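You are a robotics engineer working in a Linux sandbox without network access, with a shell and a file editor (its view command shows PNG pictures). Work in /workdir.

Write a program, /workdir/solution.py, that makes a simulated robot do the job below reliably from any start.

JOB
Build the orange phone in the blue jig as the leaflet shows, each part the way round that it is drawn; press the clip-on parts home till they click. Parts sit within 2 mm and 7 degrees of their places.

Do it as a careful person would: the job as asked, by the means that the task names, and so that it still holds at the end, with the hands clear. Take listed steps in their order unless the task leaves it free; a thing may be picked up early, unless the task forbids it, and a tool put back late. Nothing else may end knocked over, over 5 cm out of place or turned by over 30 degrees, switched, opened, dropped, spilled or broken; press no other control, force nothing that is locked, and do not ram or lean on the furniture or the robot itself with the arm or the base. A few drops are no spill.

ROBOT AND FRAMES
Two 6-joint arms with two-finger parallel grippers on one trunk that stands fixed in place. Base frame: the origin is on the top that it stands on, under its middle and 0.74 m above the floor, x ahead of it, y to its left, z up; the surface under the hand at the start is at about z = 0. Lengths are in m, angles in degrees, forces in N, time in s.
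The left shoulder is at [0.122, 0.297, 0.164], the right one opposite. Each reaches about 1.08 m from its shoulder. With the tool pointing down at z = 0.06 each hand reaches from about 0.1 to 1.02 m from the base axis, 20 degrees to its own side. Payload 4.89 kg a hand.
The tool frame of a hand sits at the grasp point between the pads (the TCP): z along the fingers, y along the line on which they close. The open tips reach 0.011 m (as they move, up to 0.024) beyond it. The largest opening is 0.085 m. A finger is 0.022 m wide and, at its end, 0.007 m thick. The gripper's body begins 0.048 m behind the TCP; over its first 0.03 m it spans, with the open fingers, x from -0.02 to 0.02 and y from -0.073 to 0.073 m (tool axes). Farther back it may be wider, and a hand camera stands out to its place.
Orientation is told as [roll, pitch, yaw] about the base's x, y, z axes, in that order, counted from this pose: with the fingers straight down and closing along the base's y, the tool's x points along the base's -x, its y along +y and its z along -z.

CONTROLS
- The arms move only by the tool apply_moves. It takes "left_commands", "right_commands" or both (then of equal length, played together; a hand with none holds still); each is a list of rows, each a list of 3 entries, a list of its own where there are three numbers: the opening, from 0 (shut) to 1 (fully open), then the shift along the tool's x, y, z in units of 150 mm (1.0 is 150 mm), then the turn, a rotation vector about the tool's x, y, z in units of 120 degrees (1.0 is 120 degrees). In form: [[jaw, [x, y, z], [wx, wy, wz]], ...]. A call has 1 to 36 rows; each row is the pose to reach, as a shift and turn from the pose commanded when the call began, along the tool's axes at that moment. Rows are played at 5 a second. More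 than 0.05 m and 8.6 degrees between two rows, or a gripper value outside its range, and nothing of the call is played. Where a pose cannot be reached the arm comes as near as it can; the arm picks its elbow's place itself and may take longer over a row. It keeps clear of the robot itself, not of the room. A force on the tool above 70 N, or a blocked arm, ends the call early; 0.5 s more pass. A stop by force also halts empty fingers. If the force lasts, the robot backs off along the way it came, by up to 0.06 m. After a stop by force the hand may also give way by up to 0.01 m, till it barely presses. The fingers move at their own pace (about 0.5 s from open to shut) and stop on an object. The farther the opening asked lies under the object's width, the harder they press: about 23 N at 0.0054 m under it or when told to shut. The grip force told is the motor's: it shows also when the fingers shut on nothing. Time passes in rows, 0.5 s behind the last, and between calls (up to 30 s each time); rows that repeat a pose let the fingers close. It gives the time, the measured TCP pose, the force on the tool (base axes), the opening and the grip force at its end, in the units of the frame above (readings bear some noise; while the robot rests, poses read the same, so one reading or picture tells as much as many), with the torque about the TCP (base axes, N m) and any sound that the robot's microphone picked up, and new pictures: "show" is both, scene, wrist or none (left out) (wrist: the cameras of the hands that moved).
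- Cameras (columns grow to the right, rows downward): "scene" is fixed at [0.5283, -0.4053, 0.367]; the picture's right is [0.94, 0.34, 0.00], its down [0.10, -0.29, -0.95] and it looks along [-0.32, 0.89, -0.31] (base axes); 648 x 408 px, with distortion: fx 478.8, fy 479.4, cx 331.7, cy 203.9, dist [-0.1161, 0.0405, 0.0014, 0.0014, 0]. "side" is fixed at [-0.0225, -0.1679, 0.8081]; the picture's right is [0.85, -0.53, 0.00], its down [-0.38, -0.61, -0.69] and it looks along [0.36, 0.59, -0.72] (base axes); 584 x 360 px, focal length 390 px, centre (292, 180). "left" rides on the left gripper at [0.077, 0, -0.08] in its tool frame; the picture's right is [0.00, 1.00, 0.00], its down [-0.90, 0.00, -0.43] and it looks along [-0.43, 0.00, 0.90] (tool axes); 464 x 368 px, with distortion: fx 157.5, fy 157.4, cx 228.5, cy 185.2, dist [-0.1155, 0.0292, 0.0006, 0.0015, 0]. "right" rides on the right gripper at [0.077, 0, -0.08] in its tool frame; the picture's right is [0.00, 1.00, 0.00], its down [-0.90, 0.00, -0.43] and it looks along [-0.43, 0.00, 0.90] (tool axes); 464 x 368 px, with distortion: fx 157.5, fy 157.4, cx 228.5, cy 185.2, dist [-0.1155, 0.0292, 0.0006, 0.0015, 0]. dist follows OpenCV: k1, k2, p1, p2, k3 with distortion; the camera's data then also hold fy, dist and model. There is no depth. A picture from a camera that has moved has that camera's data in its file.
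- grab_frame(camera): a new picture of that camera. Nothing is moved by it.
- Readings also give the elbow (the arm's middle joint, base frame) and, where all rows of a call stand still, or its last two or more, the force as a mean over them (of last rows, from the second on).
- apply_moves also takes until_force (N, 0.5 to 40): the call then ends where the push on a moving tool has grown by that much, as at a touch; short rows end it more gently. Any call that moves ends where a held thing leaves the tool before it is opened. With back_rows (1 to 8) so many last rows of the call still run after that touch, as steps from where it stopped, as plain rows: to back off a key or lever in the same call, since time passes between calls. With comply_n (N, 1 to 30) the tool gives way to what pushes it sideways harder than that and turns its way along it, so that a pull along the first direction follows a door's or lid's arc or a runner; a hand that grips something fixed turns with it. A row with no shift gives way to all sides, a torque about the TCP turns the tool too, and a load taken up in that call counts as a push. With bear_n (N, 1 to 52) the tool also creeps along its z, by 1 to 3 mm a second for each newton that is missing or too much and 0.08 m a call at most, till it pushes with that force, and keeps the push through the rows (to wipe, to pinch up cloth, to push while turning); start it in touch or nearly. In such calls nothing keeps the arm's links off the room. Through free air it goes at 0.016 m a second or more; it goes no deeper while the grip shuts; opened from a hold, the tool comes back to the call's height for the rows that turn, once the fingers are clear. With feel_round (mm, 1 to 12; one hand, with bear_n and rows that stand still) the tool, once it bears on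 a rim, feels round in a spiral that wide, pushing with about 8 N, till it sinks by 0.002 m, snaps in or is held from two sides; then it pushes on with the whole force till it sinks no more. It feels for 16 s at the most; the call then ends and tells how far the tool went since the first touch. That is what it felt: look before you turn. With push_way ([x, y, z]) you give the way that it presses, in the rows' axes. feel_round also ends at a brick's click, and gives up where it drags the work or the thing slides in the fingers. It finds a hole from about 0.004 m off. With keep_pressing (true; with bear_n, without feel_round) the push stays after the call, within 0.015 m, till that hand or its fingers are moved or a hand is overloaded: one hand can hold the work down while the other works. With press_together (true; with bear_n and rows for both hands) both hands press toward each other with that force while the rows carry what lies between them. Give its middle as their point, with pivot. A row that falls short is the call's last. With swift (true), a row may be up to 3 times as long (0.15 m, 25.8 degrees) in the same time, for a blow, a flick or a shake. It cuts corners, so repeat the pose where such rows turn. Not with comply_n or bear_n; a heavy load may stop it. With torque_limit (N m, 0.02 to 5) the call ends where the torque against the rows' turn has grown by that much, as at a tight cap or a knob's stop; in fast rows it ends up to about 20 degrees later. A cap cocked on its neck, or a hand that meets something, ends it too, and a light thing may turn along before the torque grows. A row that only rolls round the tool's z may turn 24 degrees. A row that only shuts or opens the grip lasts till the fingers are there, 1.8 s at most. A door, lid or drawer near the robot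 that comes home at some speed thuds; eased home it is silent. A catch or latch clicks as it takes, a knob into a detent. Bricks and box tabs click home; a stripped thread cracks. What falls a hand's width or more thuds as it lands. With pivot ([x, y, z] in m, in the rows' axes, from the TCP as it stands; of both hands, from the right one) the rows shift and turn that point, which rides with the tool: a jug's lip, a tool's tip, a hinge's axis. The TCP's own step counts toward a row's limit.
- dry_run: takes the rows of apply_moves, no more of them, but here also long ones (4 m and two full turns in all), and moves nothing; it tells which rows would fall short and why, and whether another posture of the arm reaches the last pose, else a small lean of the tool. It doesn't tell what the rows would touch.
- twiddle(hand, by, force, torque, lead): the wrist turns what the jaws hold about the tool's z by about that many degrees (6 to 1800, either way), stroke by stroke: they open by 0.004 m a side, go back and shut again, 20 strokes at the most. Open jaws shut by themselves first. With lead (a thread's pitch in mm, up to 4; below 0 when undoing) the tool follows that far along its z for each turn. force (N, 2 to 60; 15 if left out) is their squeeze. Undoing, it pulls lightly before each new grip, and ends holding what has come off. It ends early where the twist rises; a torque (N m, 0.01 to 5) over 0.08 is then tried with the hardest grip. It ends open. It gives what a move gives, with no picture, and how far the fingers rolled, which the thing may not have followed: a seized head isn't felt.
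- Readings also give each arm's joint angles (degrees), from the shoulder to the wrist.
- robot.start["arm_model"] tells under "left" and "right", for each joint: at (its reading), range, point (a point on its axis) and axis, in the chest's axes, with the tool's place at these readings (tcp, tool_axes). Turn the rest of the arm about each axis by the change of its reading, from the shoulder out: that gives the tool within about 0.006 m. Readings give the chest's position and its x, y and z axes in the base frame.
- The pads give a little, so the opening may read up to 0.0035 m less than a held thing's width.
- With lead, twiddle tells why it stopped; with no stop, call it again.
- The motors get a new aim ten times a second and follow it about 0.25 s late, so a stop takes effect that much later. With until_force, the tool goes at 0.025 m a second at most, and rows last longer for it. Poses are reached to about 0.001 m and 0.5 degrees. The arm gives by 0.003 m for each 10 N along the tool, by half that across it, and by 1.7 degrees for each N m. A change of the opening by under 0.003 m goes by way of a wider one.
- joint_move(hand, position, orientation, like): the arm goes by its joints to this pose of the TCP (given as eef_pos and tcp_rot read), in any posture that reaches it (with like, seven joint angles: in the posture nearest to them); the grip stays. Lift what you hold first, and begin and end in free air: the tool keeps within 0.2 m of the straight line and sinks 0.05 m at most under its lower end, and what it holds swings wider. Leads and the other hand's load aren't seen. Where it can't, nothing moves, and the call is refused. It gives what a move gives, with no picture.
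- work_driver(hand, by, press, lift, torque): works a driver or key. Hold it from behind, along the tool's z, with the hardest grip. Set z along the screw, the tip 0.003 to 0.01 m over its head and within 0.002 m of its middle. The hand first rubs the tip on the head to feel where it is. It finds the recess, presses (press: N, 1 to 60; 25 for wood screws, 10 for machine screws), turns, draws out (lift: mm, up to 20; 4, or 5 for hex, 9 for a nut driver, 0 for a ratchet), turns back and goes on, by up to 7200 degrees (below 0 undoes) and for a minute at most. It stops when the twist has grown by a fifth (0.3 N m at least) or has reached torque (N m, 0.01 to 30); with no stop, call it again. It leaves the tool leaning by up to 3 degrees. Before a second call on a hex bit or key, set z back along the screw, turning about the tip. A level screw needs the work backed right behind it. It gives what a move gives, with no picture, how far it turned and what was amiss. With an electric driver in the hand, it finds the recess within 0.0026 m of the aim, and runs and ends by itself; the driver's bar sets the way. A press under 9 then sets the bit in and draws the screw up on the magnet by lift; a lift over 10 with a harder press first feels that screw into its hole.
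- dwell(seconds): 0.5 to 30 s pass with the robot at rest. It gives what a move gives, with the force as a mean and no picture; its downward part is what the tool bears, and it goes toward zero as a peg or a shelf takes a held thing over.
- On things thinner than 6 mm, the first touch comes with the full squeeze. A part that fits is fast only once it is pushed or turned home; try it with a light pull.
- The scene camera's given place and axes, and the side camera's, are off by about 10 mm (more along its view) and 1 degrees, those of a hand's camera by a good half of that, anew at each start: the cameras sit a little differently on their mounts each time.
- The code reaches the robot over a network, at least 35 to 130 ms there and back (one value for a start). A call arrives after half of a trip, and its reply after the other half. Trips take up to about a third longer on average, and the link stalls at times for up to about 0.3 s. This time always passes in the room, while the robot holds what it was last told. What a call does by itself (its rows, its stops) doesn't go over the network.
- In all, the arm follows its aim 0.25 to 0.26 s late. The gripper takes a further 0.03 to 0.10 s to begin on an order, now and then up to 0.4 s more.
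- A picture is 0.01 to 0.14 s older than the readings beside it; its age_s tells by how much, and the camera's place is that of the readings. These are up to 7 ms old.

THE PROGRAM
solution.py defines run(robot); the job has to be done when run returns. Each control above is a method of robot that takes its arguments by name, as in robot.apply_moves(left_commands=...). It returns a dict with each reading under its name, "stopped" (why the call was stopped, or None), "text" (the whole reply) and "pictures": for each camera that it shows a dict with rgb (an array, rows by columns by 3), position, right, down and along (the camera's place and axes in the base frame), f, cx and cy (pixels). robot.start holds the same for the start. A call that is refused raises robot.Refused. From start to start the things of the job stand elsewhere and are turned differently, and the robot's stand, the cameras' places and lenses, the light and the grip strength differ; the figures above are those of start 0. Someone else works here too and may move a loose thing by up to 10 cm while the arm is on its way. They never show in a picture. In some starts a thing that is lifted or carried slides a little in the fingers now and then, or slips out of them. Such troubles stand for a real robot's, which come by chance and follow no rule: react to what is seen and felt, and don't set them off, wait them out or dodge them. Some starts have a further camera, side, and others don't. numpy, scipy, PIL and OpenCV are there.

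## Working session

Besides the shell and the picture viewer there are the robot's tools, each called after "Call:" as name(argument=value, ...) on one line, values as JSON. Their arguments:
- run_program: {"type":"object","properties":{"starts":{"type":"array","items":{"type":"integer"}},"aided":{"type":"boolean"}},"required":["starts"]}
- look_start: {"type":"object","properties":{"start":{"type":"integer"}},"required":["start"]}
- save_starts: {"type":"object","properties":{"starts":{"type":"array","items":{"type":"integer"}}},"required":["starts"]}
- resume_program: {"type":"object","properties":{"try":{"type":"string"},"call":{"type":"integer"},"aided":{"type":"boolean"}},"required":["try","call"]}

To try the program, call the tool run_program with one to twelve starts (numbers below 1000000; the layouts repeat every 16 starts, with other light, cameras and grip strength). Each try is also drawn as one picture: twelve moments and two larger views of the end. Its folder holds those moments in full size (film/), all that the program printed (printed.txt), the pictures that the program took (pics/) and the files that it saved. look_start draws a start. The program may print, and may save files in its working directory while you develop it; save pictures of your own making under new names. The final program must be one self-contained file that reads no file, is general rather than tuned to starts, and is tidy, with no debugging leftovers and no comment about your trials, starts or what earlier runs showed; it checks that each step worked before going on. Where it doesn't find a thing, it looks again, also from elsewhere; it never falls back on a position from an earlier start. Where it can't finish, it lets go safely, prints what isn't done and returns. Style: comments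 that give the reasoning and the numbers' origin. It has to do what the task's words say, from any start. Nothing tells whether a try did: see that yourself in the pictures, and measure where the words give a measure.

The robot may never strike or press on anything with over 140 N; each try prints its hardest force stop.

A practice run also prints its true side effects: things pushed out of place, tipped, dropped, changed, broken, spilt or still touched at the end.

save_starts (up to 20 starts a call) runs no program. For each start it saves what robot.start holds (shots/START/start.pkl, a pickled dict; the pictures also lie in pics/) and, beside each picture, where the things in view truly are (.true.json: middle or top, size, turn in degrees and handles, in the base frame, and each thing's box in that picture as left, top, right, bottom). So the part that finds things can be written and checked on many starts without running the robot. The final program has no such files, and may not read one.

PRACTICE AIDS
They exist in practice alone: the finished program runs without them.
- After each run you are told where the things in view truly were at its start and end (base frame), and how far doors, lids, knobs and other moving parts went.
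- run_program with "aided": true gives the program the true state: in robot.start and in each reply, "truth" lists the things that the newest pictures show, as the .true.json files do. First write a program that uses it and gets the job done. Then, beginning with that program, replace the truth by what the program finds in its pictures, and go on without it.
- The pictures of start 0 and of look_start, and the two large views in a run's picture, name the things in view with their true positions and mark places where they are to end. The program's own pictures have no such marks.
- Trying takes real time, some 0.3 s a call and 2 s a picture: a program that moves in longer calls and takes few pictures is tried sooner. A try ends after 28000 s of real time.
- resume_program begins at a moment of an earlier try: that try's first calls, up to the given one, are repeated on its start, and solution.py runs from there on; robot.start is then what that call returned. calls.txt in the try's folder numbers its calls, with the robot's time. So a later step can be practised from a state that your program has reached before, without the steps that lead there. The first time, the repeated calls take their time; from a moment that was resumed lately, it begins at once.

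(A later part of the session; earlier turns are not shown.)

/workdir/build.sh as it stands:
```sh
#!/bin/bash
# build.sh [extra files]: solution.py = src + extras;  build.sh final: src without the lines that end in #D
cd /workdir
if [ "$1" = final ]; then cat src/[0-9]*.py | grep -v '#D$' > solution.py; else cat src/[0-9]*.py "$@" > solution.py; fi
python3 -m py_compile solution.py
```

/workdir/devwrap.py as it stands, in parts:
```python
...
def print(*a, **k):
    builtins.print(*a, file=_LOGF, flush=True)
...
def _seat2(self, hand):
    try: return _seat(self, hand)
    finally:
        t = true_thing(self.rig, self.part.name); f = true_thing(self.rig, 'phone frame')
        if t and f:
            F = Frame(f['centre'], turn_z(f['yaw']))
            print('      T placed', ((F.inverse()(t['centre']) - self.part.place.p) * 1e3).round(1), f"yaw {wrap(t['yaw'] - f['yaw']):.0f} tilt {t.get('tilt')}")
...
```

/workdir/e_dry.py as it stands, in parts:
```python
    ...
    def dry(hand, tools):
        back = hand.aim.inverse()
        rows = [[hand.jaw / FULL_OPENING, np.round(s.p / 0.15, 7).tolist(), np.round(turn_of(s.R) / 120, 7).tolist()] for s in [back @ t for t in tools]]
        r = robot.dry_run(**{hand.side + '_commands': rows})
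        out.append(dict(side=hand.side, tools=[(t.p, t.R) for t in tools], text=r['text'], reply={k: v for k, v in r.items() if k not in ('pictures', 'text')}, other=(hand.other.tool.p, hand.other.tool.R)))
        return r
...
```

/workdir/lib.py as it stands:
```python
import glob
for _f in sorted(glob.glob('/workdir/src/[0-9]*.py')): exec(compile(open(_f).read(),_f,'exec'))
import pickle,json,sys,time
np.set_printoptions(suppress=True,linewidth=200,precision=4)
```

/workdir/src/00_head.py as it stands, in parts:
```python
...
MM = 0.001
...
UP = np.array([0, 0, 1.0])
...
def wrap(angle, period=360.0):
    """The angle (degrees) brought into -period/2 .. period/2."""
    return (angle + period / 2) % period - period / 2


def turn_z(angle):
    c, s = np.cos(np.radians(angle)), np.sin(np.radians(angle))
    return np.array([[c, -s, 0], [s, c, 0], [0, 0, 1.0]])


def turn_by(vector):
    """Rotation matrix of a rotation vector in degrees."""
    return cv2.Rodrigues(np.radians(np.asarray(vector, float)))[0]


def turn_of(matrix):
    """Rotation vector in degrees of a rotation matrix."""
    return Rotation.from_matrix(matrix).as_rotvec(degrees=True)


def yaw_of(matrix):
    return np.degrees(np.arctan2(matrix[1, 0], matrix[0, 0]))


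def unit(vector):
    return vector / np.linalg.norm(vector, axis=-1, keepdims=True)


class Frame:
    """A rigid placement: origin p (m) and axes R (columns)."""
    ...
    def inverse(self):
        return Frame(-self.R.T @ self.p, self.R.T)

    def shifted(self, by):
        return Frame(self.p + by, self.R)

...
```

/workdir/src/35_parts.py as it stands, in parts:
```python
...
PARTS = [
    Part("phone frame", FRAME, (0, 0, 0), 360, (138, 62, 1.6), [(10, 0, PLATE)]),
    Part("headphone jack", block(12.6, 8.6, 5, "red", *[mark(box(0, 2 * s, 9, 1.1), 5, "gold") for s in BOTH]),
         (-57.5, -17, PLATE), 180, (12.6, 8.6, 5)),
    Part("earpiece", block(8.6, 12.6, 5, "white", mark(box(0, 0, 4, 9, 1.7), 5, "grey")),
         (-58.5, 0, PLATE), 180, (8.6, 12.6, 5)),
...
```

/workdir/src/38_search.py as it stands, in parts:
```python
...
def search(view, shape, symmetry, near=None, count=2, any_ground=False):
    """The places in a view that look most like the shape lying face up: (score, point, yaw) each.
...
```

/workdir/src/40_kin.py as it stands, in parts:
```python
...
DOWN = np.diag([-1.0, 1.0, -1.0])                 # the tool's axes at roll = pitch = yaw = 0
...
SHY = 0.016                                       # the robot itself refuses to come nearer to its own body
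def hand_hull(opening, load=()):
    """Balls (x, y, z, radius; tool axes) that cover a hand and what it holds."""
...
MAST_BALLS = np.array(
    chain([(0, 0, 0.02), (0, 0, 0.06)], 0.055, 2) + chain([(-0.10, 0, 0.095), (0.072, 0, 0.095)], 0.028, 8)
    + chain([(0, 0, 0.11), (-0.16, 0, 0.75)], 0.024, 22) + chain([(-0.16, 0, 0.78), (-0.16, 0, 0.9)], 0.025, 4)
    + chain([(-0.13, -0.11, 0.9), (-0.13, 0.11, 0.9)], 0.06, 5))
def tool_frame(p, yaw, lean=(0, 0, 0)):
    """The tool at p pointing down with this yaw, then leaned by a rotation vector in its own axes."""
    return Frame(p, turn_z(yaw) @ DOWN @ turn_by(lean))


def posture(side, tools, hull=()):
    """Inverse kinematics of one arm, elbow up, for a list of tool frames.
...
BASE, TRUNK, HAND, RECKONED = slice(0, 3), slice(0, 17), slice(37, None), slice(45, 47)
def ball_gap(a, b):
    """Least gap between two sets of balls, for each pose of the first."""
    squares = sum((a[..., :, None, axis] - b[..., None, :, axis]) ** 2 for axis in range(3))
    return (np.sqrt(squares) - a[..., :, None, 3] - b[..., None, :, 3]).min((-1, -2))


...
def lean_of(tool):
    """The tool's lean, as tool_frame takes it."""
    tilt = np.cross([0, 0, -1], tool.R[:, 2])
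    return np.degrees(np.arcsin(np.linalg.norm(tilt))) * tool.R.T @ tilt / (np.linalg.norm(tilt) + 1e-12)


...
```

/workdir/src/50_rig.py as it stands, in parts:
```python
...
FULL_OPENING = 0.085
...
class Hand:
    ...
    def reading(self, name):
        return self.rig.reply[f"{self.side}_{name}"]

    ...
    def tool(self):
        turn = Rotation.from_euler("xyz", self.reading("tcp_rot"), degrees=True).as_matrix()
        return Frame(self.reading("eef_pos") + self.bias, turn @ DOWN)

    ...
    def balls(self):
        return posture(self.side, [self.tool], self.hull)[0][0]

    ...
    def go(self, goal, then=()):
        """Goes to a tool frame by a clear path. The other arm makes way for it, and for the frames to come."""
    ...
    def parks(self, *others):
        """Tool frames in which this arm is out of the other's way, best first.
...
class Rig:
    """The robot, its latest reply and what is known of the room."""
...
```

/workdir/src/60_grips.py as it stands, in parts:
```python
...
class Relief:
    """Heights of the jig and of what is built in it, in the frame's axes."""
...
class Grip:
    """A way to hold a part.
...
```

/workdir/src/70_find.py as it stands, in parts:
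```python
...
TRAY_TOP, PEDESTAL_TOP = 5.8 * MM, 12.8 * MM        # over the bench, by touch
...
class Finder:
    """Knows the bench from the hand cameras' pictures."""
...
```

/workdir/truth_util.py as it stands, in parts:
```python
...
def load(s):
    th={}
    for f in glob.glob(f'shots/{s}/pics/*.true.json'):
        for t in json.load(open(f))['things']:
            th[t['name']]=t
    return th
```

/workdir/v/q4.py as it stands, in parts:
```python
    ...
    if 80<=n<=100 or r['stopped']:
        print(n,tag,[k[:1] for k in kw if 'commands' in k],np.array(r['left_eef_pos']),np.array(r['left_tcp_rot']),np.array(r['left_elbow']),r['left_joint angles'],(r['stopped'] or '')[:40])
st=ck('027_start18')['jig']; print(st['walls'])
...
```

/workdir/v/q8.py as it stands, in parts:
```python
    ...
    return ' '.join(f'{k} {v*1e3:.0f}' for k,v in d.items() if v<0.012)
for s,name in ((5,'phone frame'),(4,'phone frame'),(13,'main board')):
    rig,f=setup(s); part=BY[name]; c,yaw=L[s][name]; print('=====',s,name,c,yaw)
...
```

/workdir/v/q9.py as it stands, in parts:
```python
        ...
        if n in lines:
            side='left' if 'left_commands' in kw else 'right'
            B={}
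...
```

```bash
cd /workdir && cat > v/q10.py <<'EOF'
import sys; sys.path.insert(0,'/workdir')
from dev import *
import re, collections
D=pickle.load(open('/workdir/runs/028_start5/dry.pkl','rb'))
rows=[]
for d in D:
    m=re.search(r'fall short: row ([\d, ]+) \(row (\d+): ([^;]*); short by ([\d.]+) m',d['text'])
    T=[Frame(*t) for t in d['tools']]; side=d['side']
    if not m: rows.append(dict(side=side,why='ok',T=T[-1],k=36)); continue
    k=int(m.group(2))-1; short=float(m.group(4)); dirn=unit(T[0].p-T[1].p)
    rows.append(dict(side=side,why=m.group(3),T=T[k].shifted(dirn*short),k=k,short=short,other=Frame(*d['other']),text=d['text']))
print(collections.Counter((r['side'],r['why'],r['k']==0) for r in rows))
pickle.dump([{k:((v.p,v.R) if isinstance(v,Frame) else v) for k,v in r.items()} for r in rows],open('/workdir/v/dryrows.pkl','wb'))
for r in rows:
    if r['side']!='right' or r['k']==0 or r['why']=='ok': continue
    T=r['T']; b,slack,_,_=posture(r['side'],[T],hand_hull(0.068)); o=posture('left',[r['other']],hand_hull(0.068))[0][0]
    rel=T.p-[0.06,0.42,0]; lean=lean_of(T)[1]
    print(f"yaw {wrap(yaw_of(T.R@turn_by([0,-lean,0])@DOWN)):4.0f} lean {lean:3.0f} az {np.degrees(np.arctan2(rel[1],rel[0])):3.0f} z {T.p[2]*1e3:.0f} r {np.hypot(*rel[:2])*1e3:.0f} {r['why'][-12:]} | base {(ball_gap(b[:,3:],o[BASE])[0]-SHY)*1e3:.0f} arm {(ball_gap(b[:,3:],o[3:])[0]-SHY)*1e3:.0f} mast {ball_gap(np.delete(b,np.r_[BASE,RECKONED],1),MAST_BALLS)[0]*1e3:.0f}")
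EOF
python3 v/q10.py | head -130
```

```text
Counter({('left', "the arm would meet the robot's body", False): 82, ('left', "the arm would meet the robot's body", True): 63, ('right', 'the arm would meet the other arm', True): 52, ('right', 'the arm would meet the other arm', False): 36, ('right', "the arm would meet the robot's body", False): 23, ('left', 'ok', False): 16, ('right', 'joint 3 at its end (1 is at the shoulder)', True): 15, ('left', 'joint 6 at its end (1 is at the shoulder)', True): 4, ('left', 'joint 6 at its end (1 is at the shoulder)', False): 3})
yaw  -90 lean   0 az  14 z 27 r 203 he other arm | base 40 arm 1 mast 14
yaw  -90 lean   0 az  14 z 45 r 192 he other arm | base 29 arm -4 mast 12
yaw  -90 lean   0 az -15 z 45 r 205 he other arm | base 42 arm -12 mast 49
yaw  -90 lean -22 az -15 z 27 r 170 he other arm | base 2 arm -13 mast 1
yaw   90 lean   0 az  14 z 27 r 203 he other arm | base 40 arm 2 mast 14
yaw   90 lean   0 az  14 z 45 r 193 he other arm | base 30 arm -3 mast 12
yaw   90 lean   0 az -15 z 45 r 205 he other arm | base 42 arm -12 mast 49
yaw   90 lean  22 az -15 z 27 r 170 he other arm | base 2 arm -13 mast 1
yaw  -60 lean   0 az  14 z 27 r 204 he other arm | base 42 arm 2 mast 14
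yaw  -60 lean   0 az  14 z 45 r 192 he other arm | base 30 arm -4 mast 12
yaw  -60 lean  22 az  14 z 27 r 196 he other arm | base 45 arm 0 mast 53
yaw  -60 lean  42 az  14 z 27 r 157 robot's body | base 19 arm -1 mast 69
yaw  -60 lean  22 az -15 z 27 r 193 he other arm | base 64 arm 6 mast 79
yaw  -60 lean  42 az -15 z 27 r 172 he other arm | base 48 arm 5 mast 98
yaw  -30 lean   0 az  14 z 27 r 204 he other arm | base 51 arm 2 mast 14
yaw  -30 lean   0 az  14 z 45 r 193 he other arm | base 44 arm -3 mast 12
yaw  -30 lean  22 az  14 z 27 r 157 he other arm | base 29 arm 9 mast 45
yaw  -30 lean  42 az  14 z 27 r 136 robot's body | base 13 arm 21 mast 72
yaw  -30 lean   0 az -15 z 45 r 206 he other arm | base 28 arm -11 mast 49
yaw  -30 lean  22 az -15 z 27 r 161 he other arm | base 21 arm -3 mast 70
yaw  -30 lean  42 az -15 z 27 r 127 he other arm | base 23 arm -6 mast 86
yaw    0 lean   0 az  14 z 27 r 173 he other arm | base -8 arm 66 mast 5
yaw    0 lean   0 az  14 z 45 r 174 he other arm | base -2 arm 63 mast 6
yaw    0 lean   0 az -15 z 27 r 177 he other arm | base -3 arm 35 mast 36
yaw    0 lean   0 az -15 z 45 r 180 he other arm | base 4 arm 33 mast 39
yaw    0 lean  22 az -15 z 27 r 134 he other arm | base -5 arm 29 mast 50
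yaw    0 lean -22 az -15 z 27 r 202 robot's body | base -3 arm 33 mast 14
yaw    0 lean  42 az -15 z 27 r 118 robot's body | base 14 arm 55 mast 69
yaw    0 lean   0 az -50 z 27 r 171 he other arm | base 22 arm 3 mast 56
yaw    0 lean   0 az -50 z 45 r 176 he other arm | base 27 arm 1 mast 63
yaw    0 lean  22 az -50 z 27 r 136 robot's body | base 10 arm -4 mast 59
yaw    0 lean -22 az -50 z 27 r 190 he other arm | base 23 arm -4 mast 45
yaw    0 lean  42 az -50 z 27 r 136 robot's body | base 10 arm 33 mast 79
yaw -180 lean   0 az  14 z 27 r 135 he other arm | base -22 arm 47 mast -7
yaw -180 lean   0 az  14 z 45 r 135 he other arm | base -17 arm 46 mast -6
yaw -180 lean   0 az -15 z 27 r 138 he other arm | base -18 arm 23 mast 20
yaw -180 lean   0 az -15 z 45 r 138 he other arm | base -14 arm 19 mast 22
yaw -180 lean  22 az -15 z 27 r 183 he other arm | base -9 arm 18 mast 6
yaw -180 lean -22 az -15 z 27 r 117 robot's body | base 0 arm 39 mast 42
yaw -180 lean -42 az -15 z 27 r 118 robot's body | base 14 arm 76 mast 69
yaw -180 lean   0 az -50 z 27 r 148 robot's body | base -0 arm 0 mast 45
yaw -180 lean   0 az -50 z 45 r 145 robot's body | base -3 arm -8 mast 49
yaw -180 lean  22 az -50 z 27 r 190 he other arm | base 23 arm -4 mast 45
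yaw -180 lean -22 az -50 z 27 r 136 robot's body | base 10 arm 19 mast 59
yaw -180 lean -42 az -50 z 27 r 136 robot's body | base 10 arm 54 mast 79
yaw  120 lean   0 az  14 z 27 r 170 robot's body | base 8 arm 70 mast 4
yaw  120 lean   0 az  14 z 45 r 165 robot's body | base 3 arm 69 mast 4
yaw  120 lean -22 az  14 z 27 r 165 robot's body | base 15 arm 80 mast 43
yaw  120 lean -42 az  14 z 27 r 156 robot's body | base 18 arm 82 mast 68
yaw  120 lean   0 az -15 z 27 r 148 robot's body | base 4 arm 44 mast 24
yaw  120 lean   0 az -15 z 45 r 145 robot's body | base 0 arm 34 mast 25
yaw  120 lean  22 az -15 z 27 r 161 robot's body | base -4 arm 43 mast -17
yaw  120 lean -22 az -15 z 27 r 137 robot's body | base 15 arm 49 mast 57
yaw  120 lean -42 az -15 z 27 r 128 robot's body | base 5 arm 58 mast 77
yaw  120 lean   0 az -50 z 27 r 142 he other arm | base -16 arm 6 mast 42
yaw  120 lean   0 az -50 z 45 r 143 he other arm | base -11 arm 1 mast 48
yaw  120 lean  22 az -50 z 27 r 191 he other arm | base -4 arm 9 mast 21
yaw  120 lean -22 az -50 z 27 r 112 robot's body | base -5 arm 3 mast 60
yaw  120 lean -42 az -50 z 27 r 112 robot's body | base 12 arm 29 mast 75
```

```bash
cd /workdir && cat > v/q11.py <<'EOF'
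import sys; sys.path.insert(0,'/workdir')
from dev import *
rows=pickle.load(open('/workdir/v/dryrows.pkl','rb'))
for r in rows:
    if r['side']!='left' or r['k']==0 or 'joint' in r['why']: continue
    T=Frame(*r['T']); b,slack,hd,roll=posture(r['side'],[T],hand_hull(0.068))
    rel=T.p-[0.06,0.42,0]; lean=lean_of(T)[1]
    print(f"yaw {wrap(yaw_of(T.R@turn_by([0,-lean,0])@DOWN)):4.0f} lean {lean:3.0f} az {np.degrees(np.arctan2(rel[1],rel[0])):3.0f} r {np.hypot(*rel[:2])*1e3:.0f} {r['why'][-4:]} | own {(ball_gap(b[:,HAND],b[:,TRUNK])[0]-SHY)*1e3:.0f} slack {slack[0]:.0f}",end='\n')
EOF
python3 v/q11.py | paste - - 
```

```text
yaw  -90 lean   0 az  14 r 248 body | own 8 slack -1	yaw  -90 lean -22 az  14 r 193 body | own -6 slack 0
yaw  -90 lean -32 az  14 r 185 body | own -7 slack 3	yaw  -90 lean -42 az  14 r 172 body | own -6 slack 1
yaw  -90 lean   0 az  35 r 248 body | own 8 slack -1	yaw  -90 lean   0 az -15 r 248 body | own 8 slack -1
yaw  -90 lean  22 az -15 r 220 body | own 8 slack -1	yaw  -90 lean -22 az -15 r 244 body | own 10 slack -1
yaw  -90 lean  32 az -15 r 199 body | own 8 slack -1	yaw  -90 lean -32 az -15 r 229 body | own 6 slack -1
yaw  -90 lean  42 az -15 r 172 body | own 9 slack -1	yaw  -90 lean -42 az -15 r 224 body | own -5 slack 0
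yaw  -90 lean   0 az -60 r 249 body | own 9 slack -1	yaw  -90 lean  22 az -60 r 158 body | own 11 slack -1
yaw  -90 lean  32 az -60 r 120 ok | own 1 slack -1	yaw  -90 lean  42 az -60 r 120 ok | own 6 slack 4
yaw   90 lean   0 az  14 r 250 body | own 10 slack -0	yaw   90 lean  22 az  14 r 213 body | own -1 slack 2
yaw   90 lean  32 az  14 r 207 body | own -3 slack 5	yaw   90 lean  42 az  14 r 198 body | own -1 slack 7
yaw   90 lean   0 az  35 r 251 body | own 10 slack -0	yaw   90 lean  22 az  35 r 203 body | own 3 slack 4
yaw   90 lean  32 az  35 r 185 body | own 0 slack 7	yaw   90 lean  42 az  35 r 165 body | own 1 slack 8
yaw   90 lean   0 az -15 r 250 body | own 10 slack -0	yaw   90 lean  22 az -15 r 247 body | own 12 slack -1
yaw   90 lean -22 az -15 r 221 body | own 9 slack -1	yaw   90 lean  32 az -15 r 232 body | own 3 slack -1
yaw   90 lean -32 az -15 r 200 body | own 9 slack -1	yaw   90 lean  42 az -15 r 224 body | own -15 slack 0
yaw   90 lean -42 az -15 r 172 body | own 9 slack -1	yaw   90 lean   0 az -60 r 249 body | own 9 slack -1
yaw   90 lean -22 az -60 r 157 body | own 10 slack -1	yaw   90 lean -32 az -60 r 120 ok | own 7 slack -1
yaw   90 lean -42 az -60 r 120 ok | own 6 slack 4	yaw    0 lean   0 az  14 r 250 body | own 10 slack -0
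yaw    0 lean  22 az  14 r 147 body | own 5 slack -1	yaw    0 lean  32 az  14 r 120 ok | own -1 slack 1
yaw    0 lean  42 az  14 r 120 ok | own 17 slack 6	yaw    0 lean   0 az  35 r 251 body | own 10 slack -0
yaw    0 lean  22 az  35 r 163 body | own 11 slack -1	yaw    0 lean  32 az  35 r 131 body | own 13 slack -0
yaw    0 lean  42 az  35 r 132 body | own 15 slack 5	yaw    0 lean   0 az -15 r 250 body | own 10 slack -0
yaw    0 lean  22 az -15 r 159 body | own -8 slack 2	yaw    0 lean  32 az -15 r 126 body | own -19 slack 2
yaw    0 lean  42 az -15 r 120 ok | own -1 slack 6	yaw    0 lean   0 az -60 r 249 body | own 9 slack -1
yaw    0 lean  22 az -60 r 206 body | own 2 slack 4	yaw    0 lean  32 az -60 r 191 body | own -1 slack 6
yaw    0 lean  42 az -60 r 172 body | own -1 slack 8	yaw -180 lean   0 az  14 r 250 body | own 10 slack -0
yaw -180 lean -22 az  14 r 147 body | own 12 slack -1	yaw -180 lean -32 az  14 r 120 ok | own 14 slack 1
yaw -180 lean -42 az  14 r 120 ok | own 17 slack 6	yaw -180 lean   0 az  35 r 251 body | own 10 slack -0
yaw -180 lean -22 az  35 r 163 body | own 11 slack -1	yaw -180 lean -32 az  35 r 130 body | own 13 slack -0
yaw -180 lean -42 az  35 r 131 body | own 14 slack 5	yaw -180 lean   0 az -15 r 250 body | own 10 slack -0
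yaw -180 lean -22 az -15 r 141 body | own -3 slack -0	yaw -180 lean -32 az -15 r 120 ok | own -2 slack 2
yaw -180 lean -42 az -15 r 120 ok | own 16 slack 6	yaw  -45 lean   0 az  14 r 250 body | own 10 slack -0
yaw  -45 lean  22 az  14 r 195 body | own 10 slack -0	yaw  -45 lean  32 az  14 r 163 body | own 9 slack -1
yaw  -45 lean  42 az  14 r 145 body | own 15 slack 1	yaw  -45 lean   0 az  35 r 251 body | own 10 slack -0
yaw  -45 lean  22 az  35 r 230 body | own 8 slack -1	yaw  -45 lean -22 az  35 r 235 body | own 12 slack -1
yaw  -45 lean  32 az  35 r 212 body | own 8 slack -1	yaw  -45 lean -32 az  35 r 215 body | own -7 slack -1
yaw  -45 lean  42 az  35 r 188 body | own 9 slack -1	yaw  -45 lean -42 az  35 r 214 body | own -8 slack 1
yaw  -45 lean   0 az -15 r 250 body | own 10 slack -0	yaw  -45 lean  22 az -15 r 158 body | own 11 slack -1
yaw  -45 lean  32 az -15 r 120 ok | own 1 slack -1	yaw  -45 lean  42 az -15 r 120 ok | own 6 slack 4
yaw  -45 lean   0 az -60 r 250 body | own 10 slack -0	yaw  -45 lean  22 az -60 r 158 body | own -9 slack 2
yaw  -45 lean  32 az -60 r 124 body | own -21 slack 2	yaw  -45 lean  42 az -60 r 120 ok | own -1 slack 6
yaw   45 lean   0 az  14 r 250 body | own 10 slack -0	yaw   45 lean  22 az  14 r 182 body | own 1 slack 4
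yaw   45 lean  32 az  14 r 156 body | own -3 slack 6	yaw   45 lean  42 az  14 r 129 body | own -5 slack 7
yaw   45 lean   0 az  35 r 251 body | own 10 slack -0	yaw   45 lean  22 az  35 r 145 body | own -19 slack 0
yaw   45 lean  32 az  35 r 120 ok | own -20 slack 2	yaw   45 lean  42 az  35 r 120 ok | own 2 slack 6
yaw   45 lean   0 az -15 r 250 body | own 10 slack -0	yaw   45 lean  22 az -15 r 206 body | own 2 slack 4
yaw   45 lean  32 az -15 r 191 body | own -1 slack 6	yaw   45 lean  42 az -15 r 172 body | own -1 slack 8
yaw   45 lean   0 az -60 r 250 body | own 10 slack -0	yaw   45 lean  22 az -60 r 246 body | own 11 slack -1
yaw   45 lean  32 az -60 r 231 body | own 1 slack -1	yaw   45 lean  42 az -60 r 222 body | own -18 slack 0
```

```bash
cd /workdir && cat > e_dry.py <<'EOF'

import re
def run(robot):
    rig = Rig(robot); finder = Finder(rig); L, R = rig.hands['left'], rig.hands['right']
    rig.room.solids.pop('leaflet')
    def dry(hand, tools):
        back = hand.aim.inverse()
        rows = [[hand.jaw / FULL_OPENING, np.round(s.p / 0.15, 7).tolist(), np.round(turn_of(s.R) / 120, 7).tolist()] for s in [back @ t for t in tools]]
        return robot.dry_run(**{hand.side + '_commands': rows})['text']
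    L.jaw = 0; R.jaw = 0.08
    target = tool_frame([0.215, 0.458, 0.03], 90)
    park = L.parks(posture('right', [target, target.shifted(0.05 * UP)], R.hull)[0])
    print('park', park[0].p, posture('left', [park[0]])[2])
    L.go([p for p in park if p.p[0] < 0.35 and p.p[2] > 0.4][0]); print(L.tool.p, L.reading('joint angles'))
    for closing in (90, 270):
        R.go(tool_frame([0.27, 0.36, 0.12], closing - 180))
        for name, c, yaw, alongs in (('phone frame', (0.213, 0.458), -90, (-53, -39, -20, 0, 20, 39, 53)), ('main board', (0.204, 0.462), -98, (-10, 0, 10))):
            part = [p for p in PARTS if p.name == name][0]; relief = Relief(PARTS[:PARTS.index(part)])
            pose = Frame([*c, PEDESTAL_TOP], turn_z(yaw))
            for lean in (0, 12, 22, 32, 42, -12):
                line = f'{name} c{closing} l{lean * (1 if closing == 90 else -1)}:'
                for along in alongs:
                    sign = 1 if closing == 90 else -1
                    g = Grip(part, relief, closing, sign * lean, sign * along * MM, 3.6 * MM); T = pose @ g.tool
                    away = T.R[:, 1] * np.sign(T.R[0, 1])
                    text = dry(R, [T.shifted(away * k * MM) for k in range(24, -12, -1)])
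                    m = re.search(r'fall short: row ([\d, ]+) \(row (\d+): ([^;]*); short by ([\d.]+) m', text)
                    k = 25 - int(m.group(2)) + 1 if m else -12
                    b, slack, _, _ = posture('right', [T.shifted(away * k * MM)], R.hull)
                    line += f" | {along}: {k} {m.group(3)[-4:] if m else ''} ({(ball_gap(b[:, 3:], L.balls[BASE])[0] - SHY) * 1e3:.0f},{ball_gap(np.delete(b, np.r_[BASE, RECKONED], 1), MAST_BALLS)[0] * 1e3:.0f},{slack[0]:.0f})"
                print(line)
EOF
./build.sh devwrap.py e_dry.py
```

```text
(no output)
```

Call:
run_program(starts=[5])

```text
start 5: the program ran to its end; ended at 28 s after 124 calls; force stops 0; side effects: none; picture: runs/029_start5/film.png
truly, at the start (base frame, m): phone frame middle [0.213, 0.458, 0.017], turned -90.0 degrees; earpiece middle [0.183, -0.193, 0.016], turned -93.0 degrees; selfie camera middle [0.307, -0.198, 0.016], turned -93.0 degrees; headphone jack middle [0.121, -0.191, 0.016], turned -93.0 degrees; loudspeaker middle [0.124, -0.129, 0.016], turned -88.0 degrees; vibration motor middle [0.247, -0.133, 0.015], turned -91.0 degrees; green main board middle [0.213, 0.331, 0.015], turned -89.0 degrees; blue port board middle [0.308, 0.286, 0.015], turned -94.0 degrees; teal battery middle [0.308, 0.496, 0.016], turned -86.0 degrees; fingerprint reader middle [0.245, -0.195, 0.015], turned -95.0 degrees; main camera middle [0.126, -0.067, 0.016], turned -94.0 degrees; wide camera middle [0.312, -0.074, 0.016], turned -91.0 degrees; square shield middle [0.188, -0.069, 0.015], turned -95.0 degrees; copper shield middle [0.309, -0.136, 0.015], turned -96.0 degrees; card reader middle [0.131, 0.114, 0.002], turned 42.0 degrees; orange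 link strip middle [0.403, 0.311, 0.013], turned -87.0 degrees
truly, at the end (base frame, m): phone frame middle [0.213, 0.458, 0.017], turned -90.0 degrees; earpiece middle [0.183, -0.193, 0.016], turned -93.0 degrees; selfie camera middle [0.307, -0.198, 0.016], turned -93.0 degrees; headphone jack middle [0.121, -0.191, 0.016], turned -93.0 degrees; loudspeaker middle [0.124, -0.129, 0.016], turned -88.0 degrees; vibration motor middle [0.247, -0.133, 0.015], turned -91.0 degrees; green main board middle [0.213, 0.331, 0.015], turned -89.0 degrees; blue port board middle [0.308, 0.286, 0.015], turned -94.0 degrees; teal battery middle [0.308, 0.496, 0.016], turned -86.0 degrees; fingerprint reader middle [0.245, -0.195, 0.015], turned -95.0 degrees; main camera middle [0.126, -0.067, 0.016], turned -94.0 degrees; wide camera middle [0.312, -0.074, 0.016], turned -91.0 degrees; square shield middle [0.188, -0.069, 0.015], turned -95.0 degrees; copper shield middle [0.309, -0.136, 0.015], turned -96.0 degrees; card reader middle [0.131, 0.114, 0.002], turned 42.0 degrees; orange link strip middle [0.403, 0.311, 0.013], turned -87.0 degrees
```

```bash
cd /workdir && cat runs/029_start5/log.txt | grep -v ">>"
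```

```text
park [0.05 0.16 0.45] [-60.]
[0.05 0.16 0.45] [60.5, -32.9, 0.0, 97.0, 64.0, 90.2, -36.2]
phone frame c90 l0: | -53: 18 body (7,26,15) | -39: 20 body (8,21,15) | -20: 20 body (10,15,14) | 0: 16 body (10,7,14) | 20: 1 body (4,-6,5) | 39: 25 der) (35,-6,-12) | 53: 25 der) (42,-8,-12)
phone frame c90 l12: | -53: 17 body (8,39,16) | -39: 20 body (9,34,15) | -20: 20 body (9,29,15) | 0: 17 body (9,21,14) | 20: 5 body (4,10,13) | 39: -12  (-1,-2,12) | 53: -12  (8,-8,11)
phone frame c90 l22: | -53: 13 body (8,48,15) | -39: 18 body (9,46,15) | -20: 20 body (9,40,15) | 0: 19 body (8,33,14) | 20: 13 body (7,24,14) | 39: -5 body (-3,12,12) | 53: -12  (-1,4,11)
phone frame c90 l32: | -53: 4 body (5,53,14) | -39: 15 body (10,53,15) | -20: 19 body (10,48,14) | 0: 20 body (9,42,14) | 20: 18 body (9,36,13) | 39: 9 body (5,26,12) | 53: -7 body (-4,15,11)
phone frame c90 l42: | -53: -3 body (4,56,13) | -39: 8 body (10,56,13) | -20: 18 body (12,54,13) | 0: 20 body (11,49,13) | 20: 19 body (10,43,12) | 39: 16 body (9,36,11) | 53: 10 body (8,30,11)
phone frame c90 l-12: | -53: 19 body (8,12,13) | -39: 20 body (9,7,9) | -20: 25 der) (16,-2,-12) | 0: 25 der) (22,-5,-12) | 20: 25 der) (30,-8,-12) | 39: 25 der) (40,-11,-12) | 53: 25 der) (48,-13,-12)
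main board c90 l0: | -10: 25 body (8,10,6) | 0: 20 body (9,5,5) | 10: 5 body (2,-4,4)
main board c90 l12: | -10: 25 body (5,20,6) | 0: 25 body (9,18,6) | 10: 13 body (3,10,5)
main board c90 l22: | -10: 25 body (1,29,6) | 0: 25 body (3,27,6) | 10: 25 body (7,25,6)
main board c90 l32: | -10: 25 body (-1,36,6) | 0: 25 body (0,33,6) | 10: 25 body (3,30,5)
main board c90 l42: | -10: 25 body (-1,39,5) | 0: 25 body (-0,37,5) | 10: 25 body (1,35,5)
main board c90 l-12: | -10: 25 der) (13,-5,-12) | 0: 25 der) (18,-6,-12) | 10: 25 der) (23,-7,-12)
phone frame c270 l0: | -53: 19 body (8,26,38) | -39: 20 body (8,21,33) | -20: 20 body (10,15,26) | 0: 16 body (10,7,17) | 20: 0 body (4,-7,5) | 39: 25 der) (35,-6,-12) | 53: 25 der) (42,-8,-12)
phone frame c270 l-12: | -53: 17 body (8,39,52) | -39: 20 body (9,34,48) | -20: 20 body (9,29,43) | 0: 17 body (9,21,36) | 20: 5 body (4,10,30) | 39: -12  (-1,-2,23) | 53: -12  (8,-8,16)
phone frame c270 l-22: | -53: 13 body (8,48,63) | -39: 18 body (9,46,59) | -20: 20 body (9,40,54) | 0: 19 body (8,33,49) | 20: 14 body (8,25,44) | 39: -5 body (-3,12,39) | 53: -12  (-1,4,34)
phone frame c270 l-32: | -53: 4 body (5,53,71) | -39: 15 body (10,53,67) | -20: 20 body (11,49,63) | 0: 20 body (9,42,58) | 20: 18 body (9,36,53) | 39: 9 body (5,26,49) | 53: -6 body (-3,16,46)
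phone frame c270 l-42: | -53: -3 body (4,56,69) | -39: 9 body (10,57,73) | -20: 18 body (12,54,69) | 0: 20 body (11,49,65) | 20: 19 body (10,43,60) | 39: 17 body (10,36,56) | 53: 10 body (8,30,52)
phone frame c270 l12: | -53: 19 body (8,12,18) | -39: 20 body (9,7,9) | -20: 25 der) (16,-2,-12) | 0: 25 der) (22,-5,-12) | 20: 25 der) (30,-8,-12) | 39: 25 der) (40,-11,-12) | 53: 25 der) (48,-13,-12)
main board c270 l0: | -10: 25 body (8,10,22) | 0: 20 body (9,5,17) | 10: 5 body (2,-4,11)
main board c270 l-12: | -10: 25 body (5,20,40) | 0: 25 body (9,18,37) | 10: 13 body (3,10,33)
main board c270 l-22: | -10: 25 body (1,29,52) | 0: 25 body (3,27,50) | 10: 25 body (7,25,47)
main board c270 l-32: | -10: 25 body (-1,36,61) | 0: 25 body (0,33,59) | 10: 25 body (3,30,56)
main board c270 l-42: | -10: 25 body (-1,39,68) | 0: 25 body (-0,37,66) | 10: 25 body (1,35,63)
main board c270 l12: | -10: 25 der) (13,-5,-12) | 0: 25 der) (18,-6,-12) | 10: 25 der) (23,-7,-12)
```

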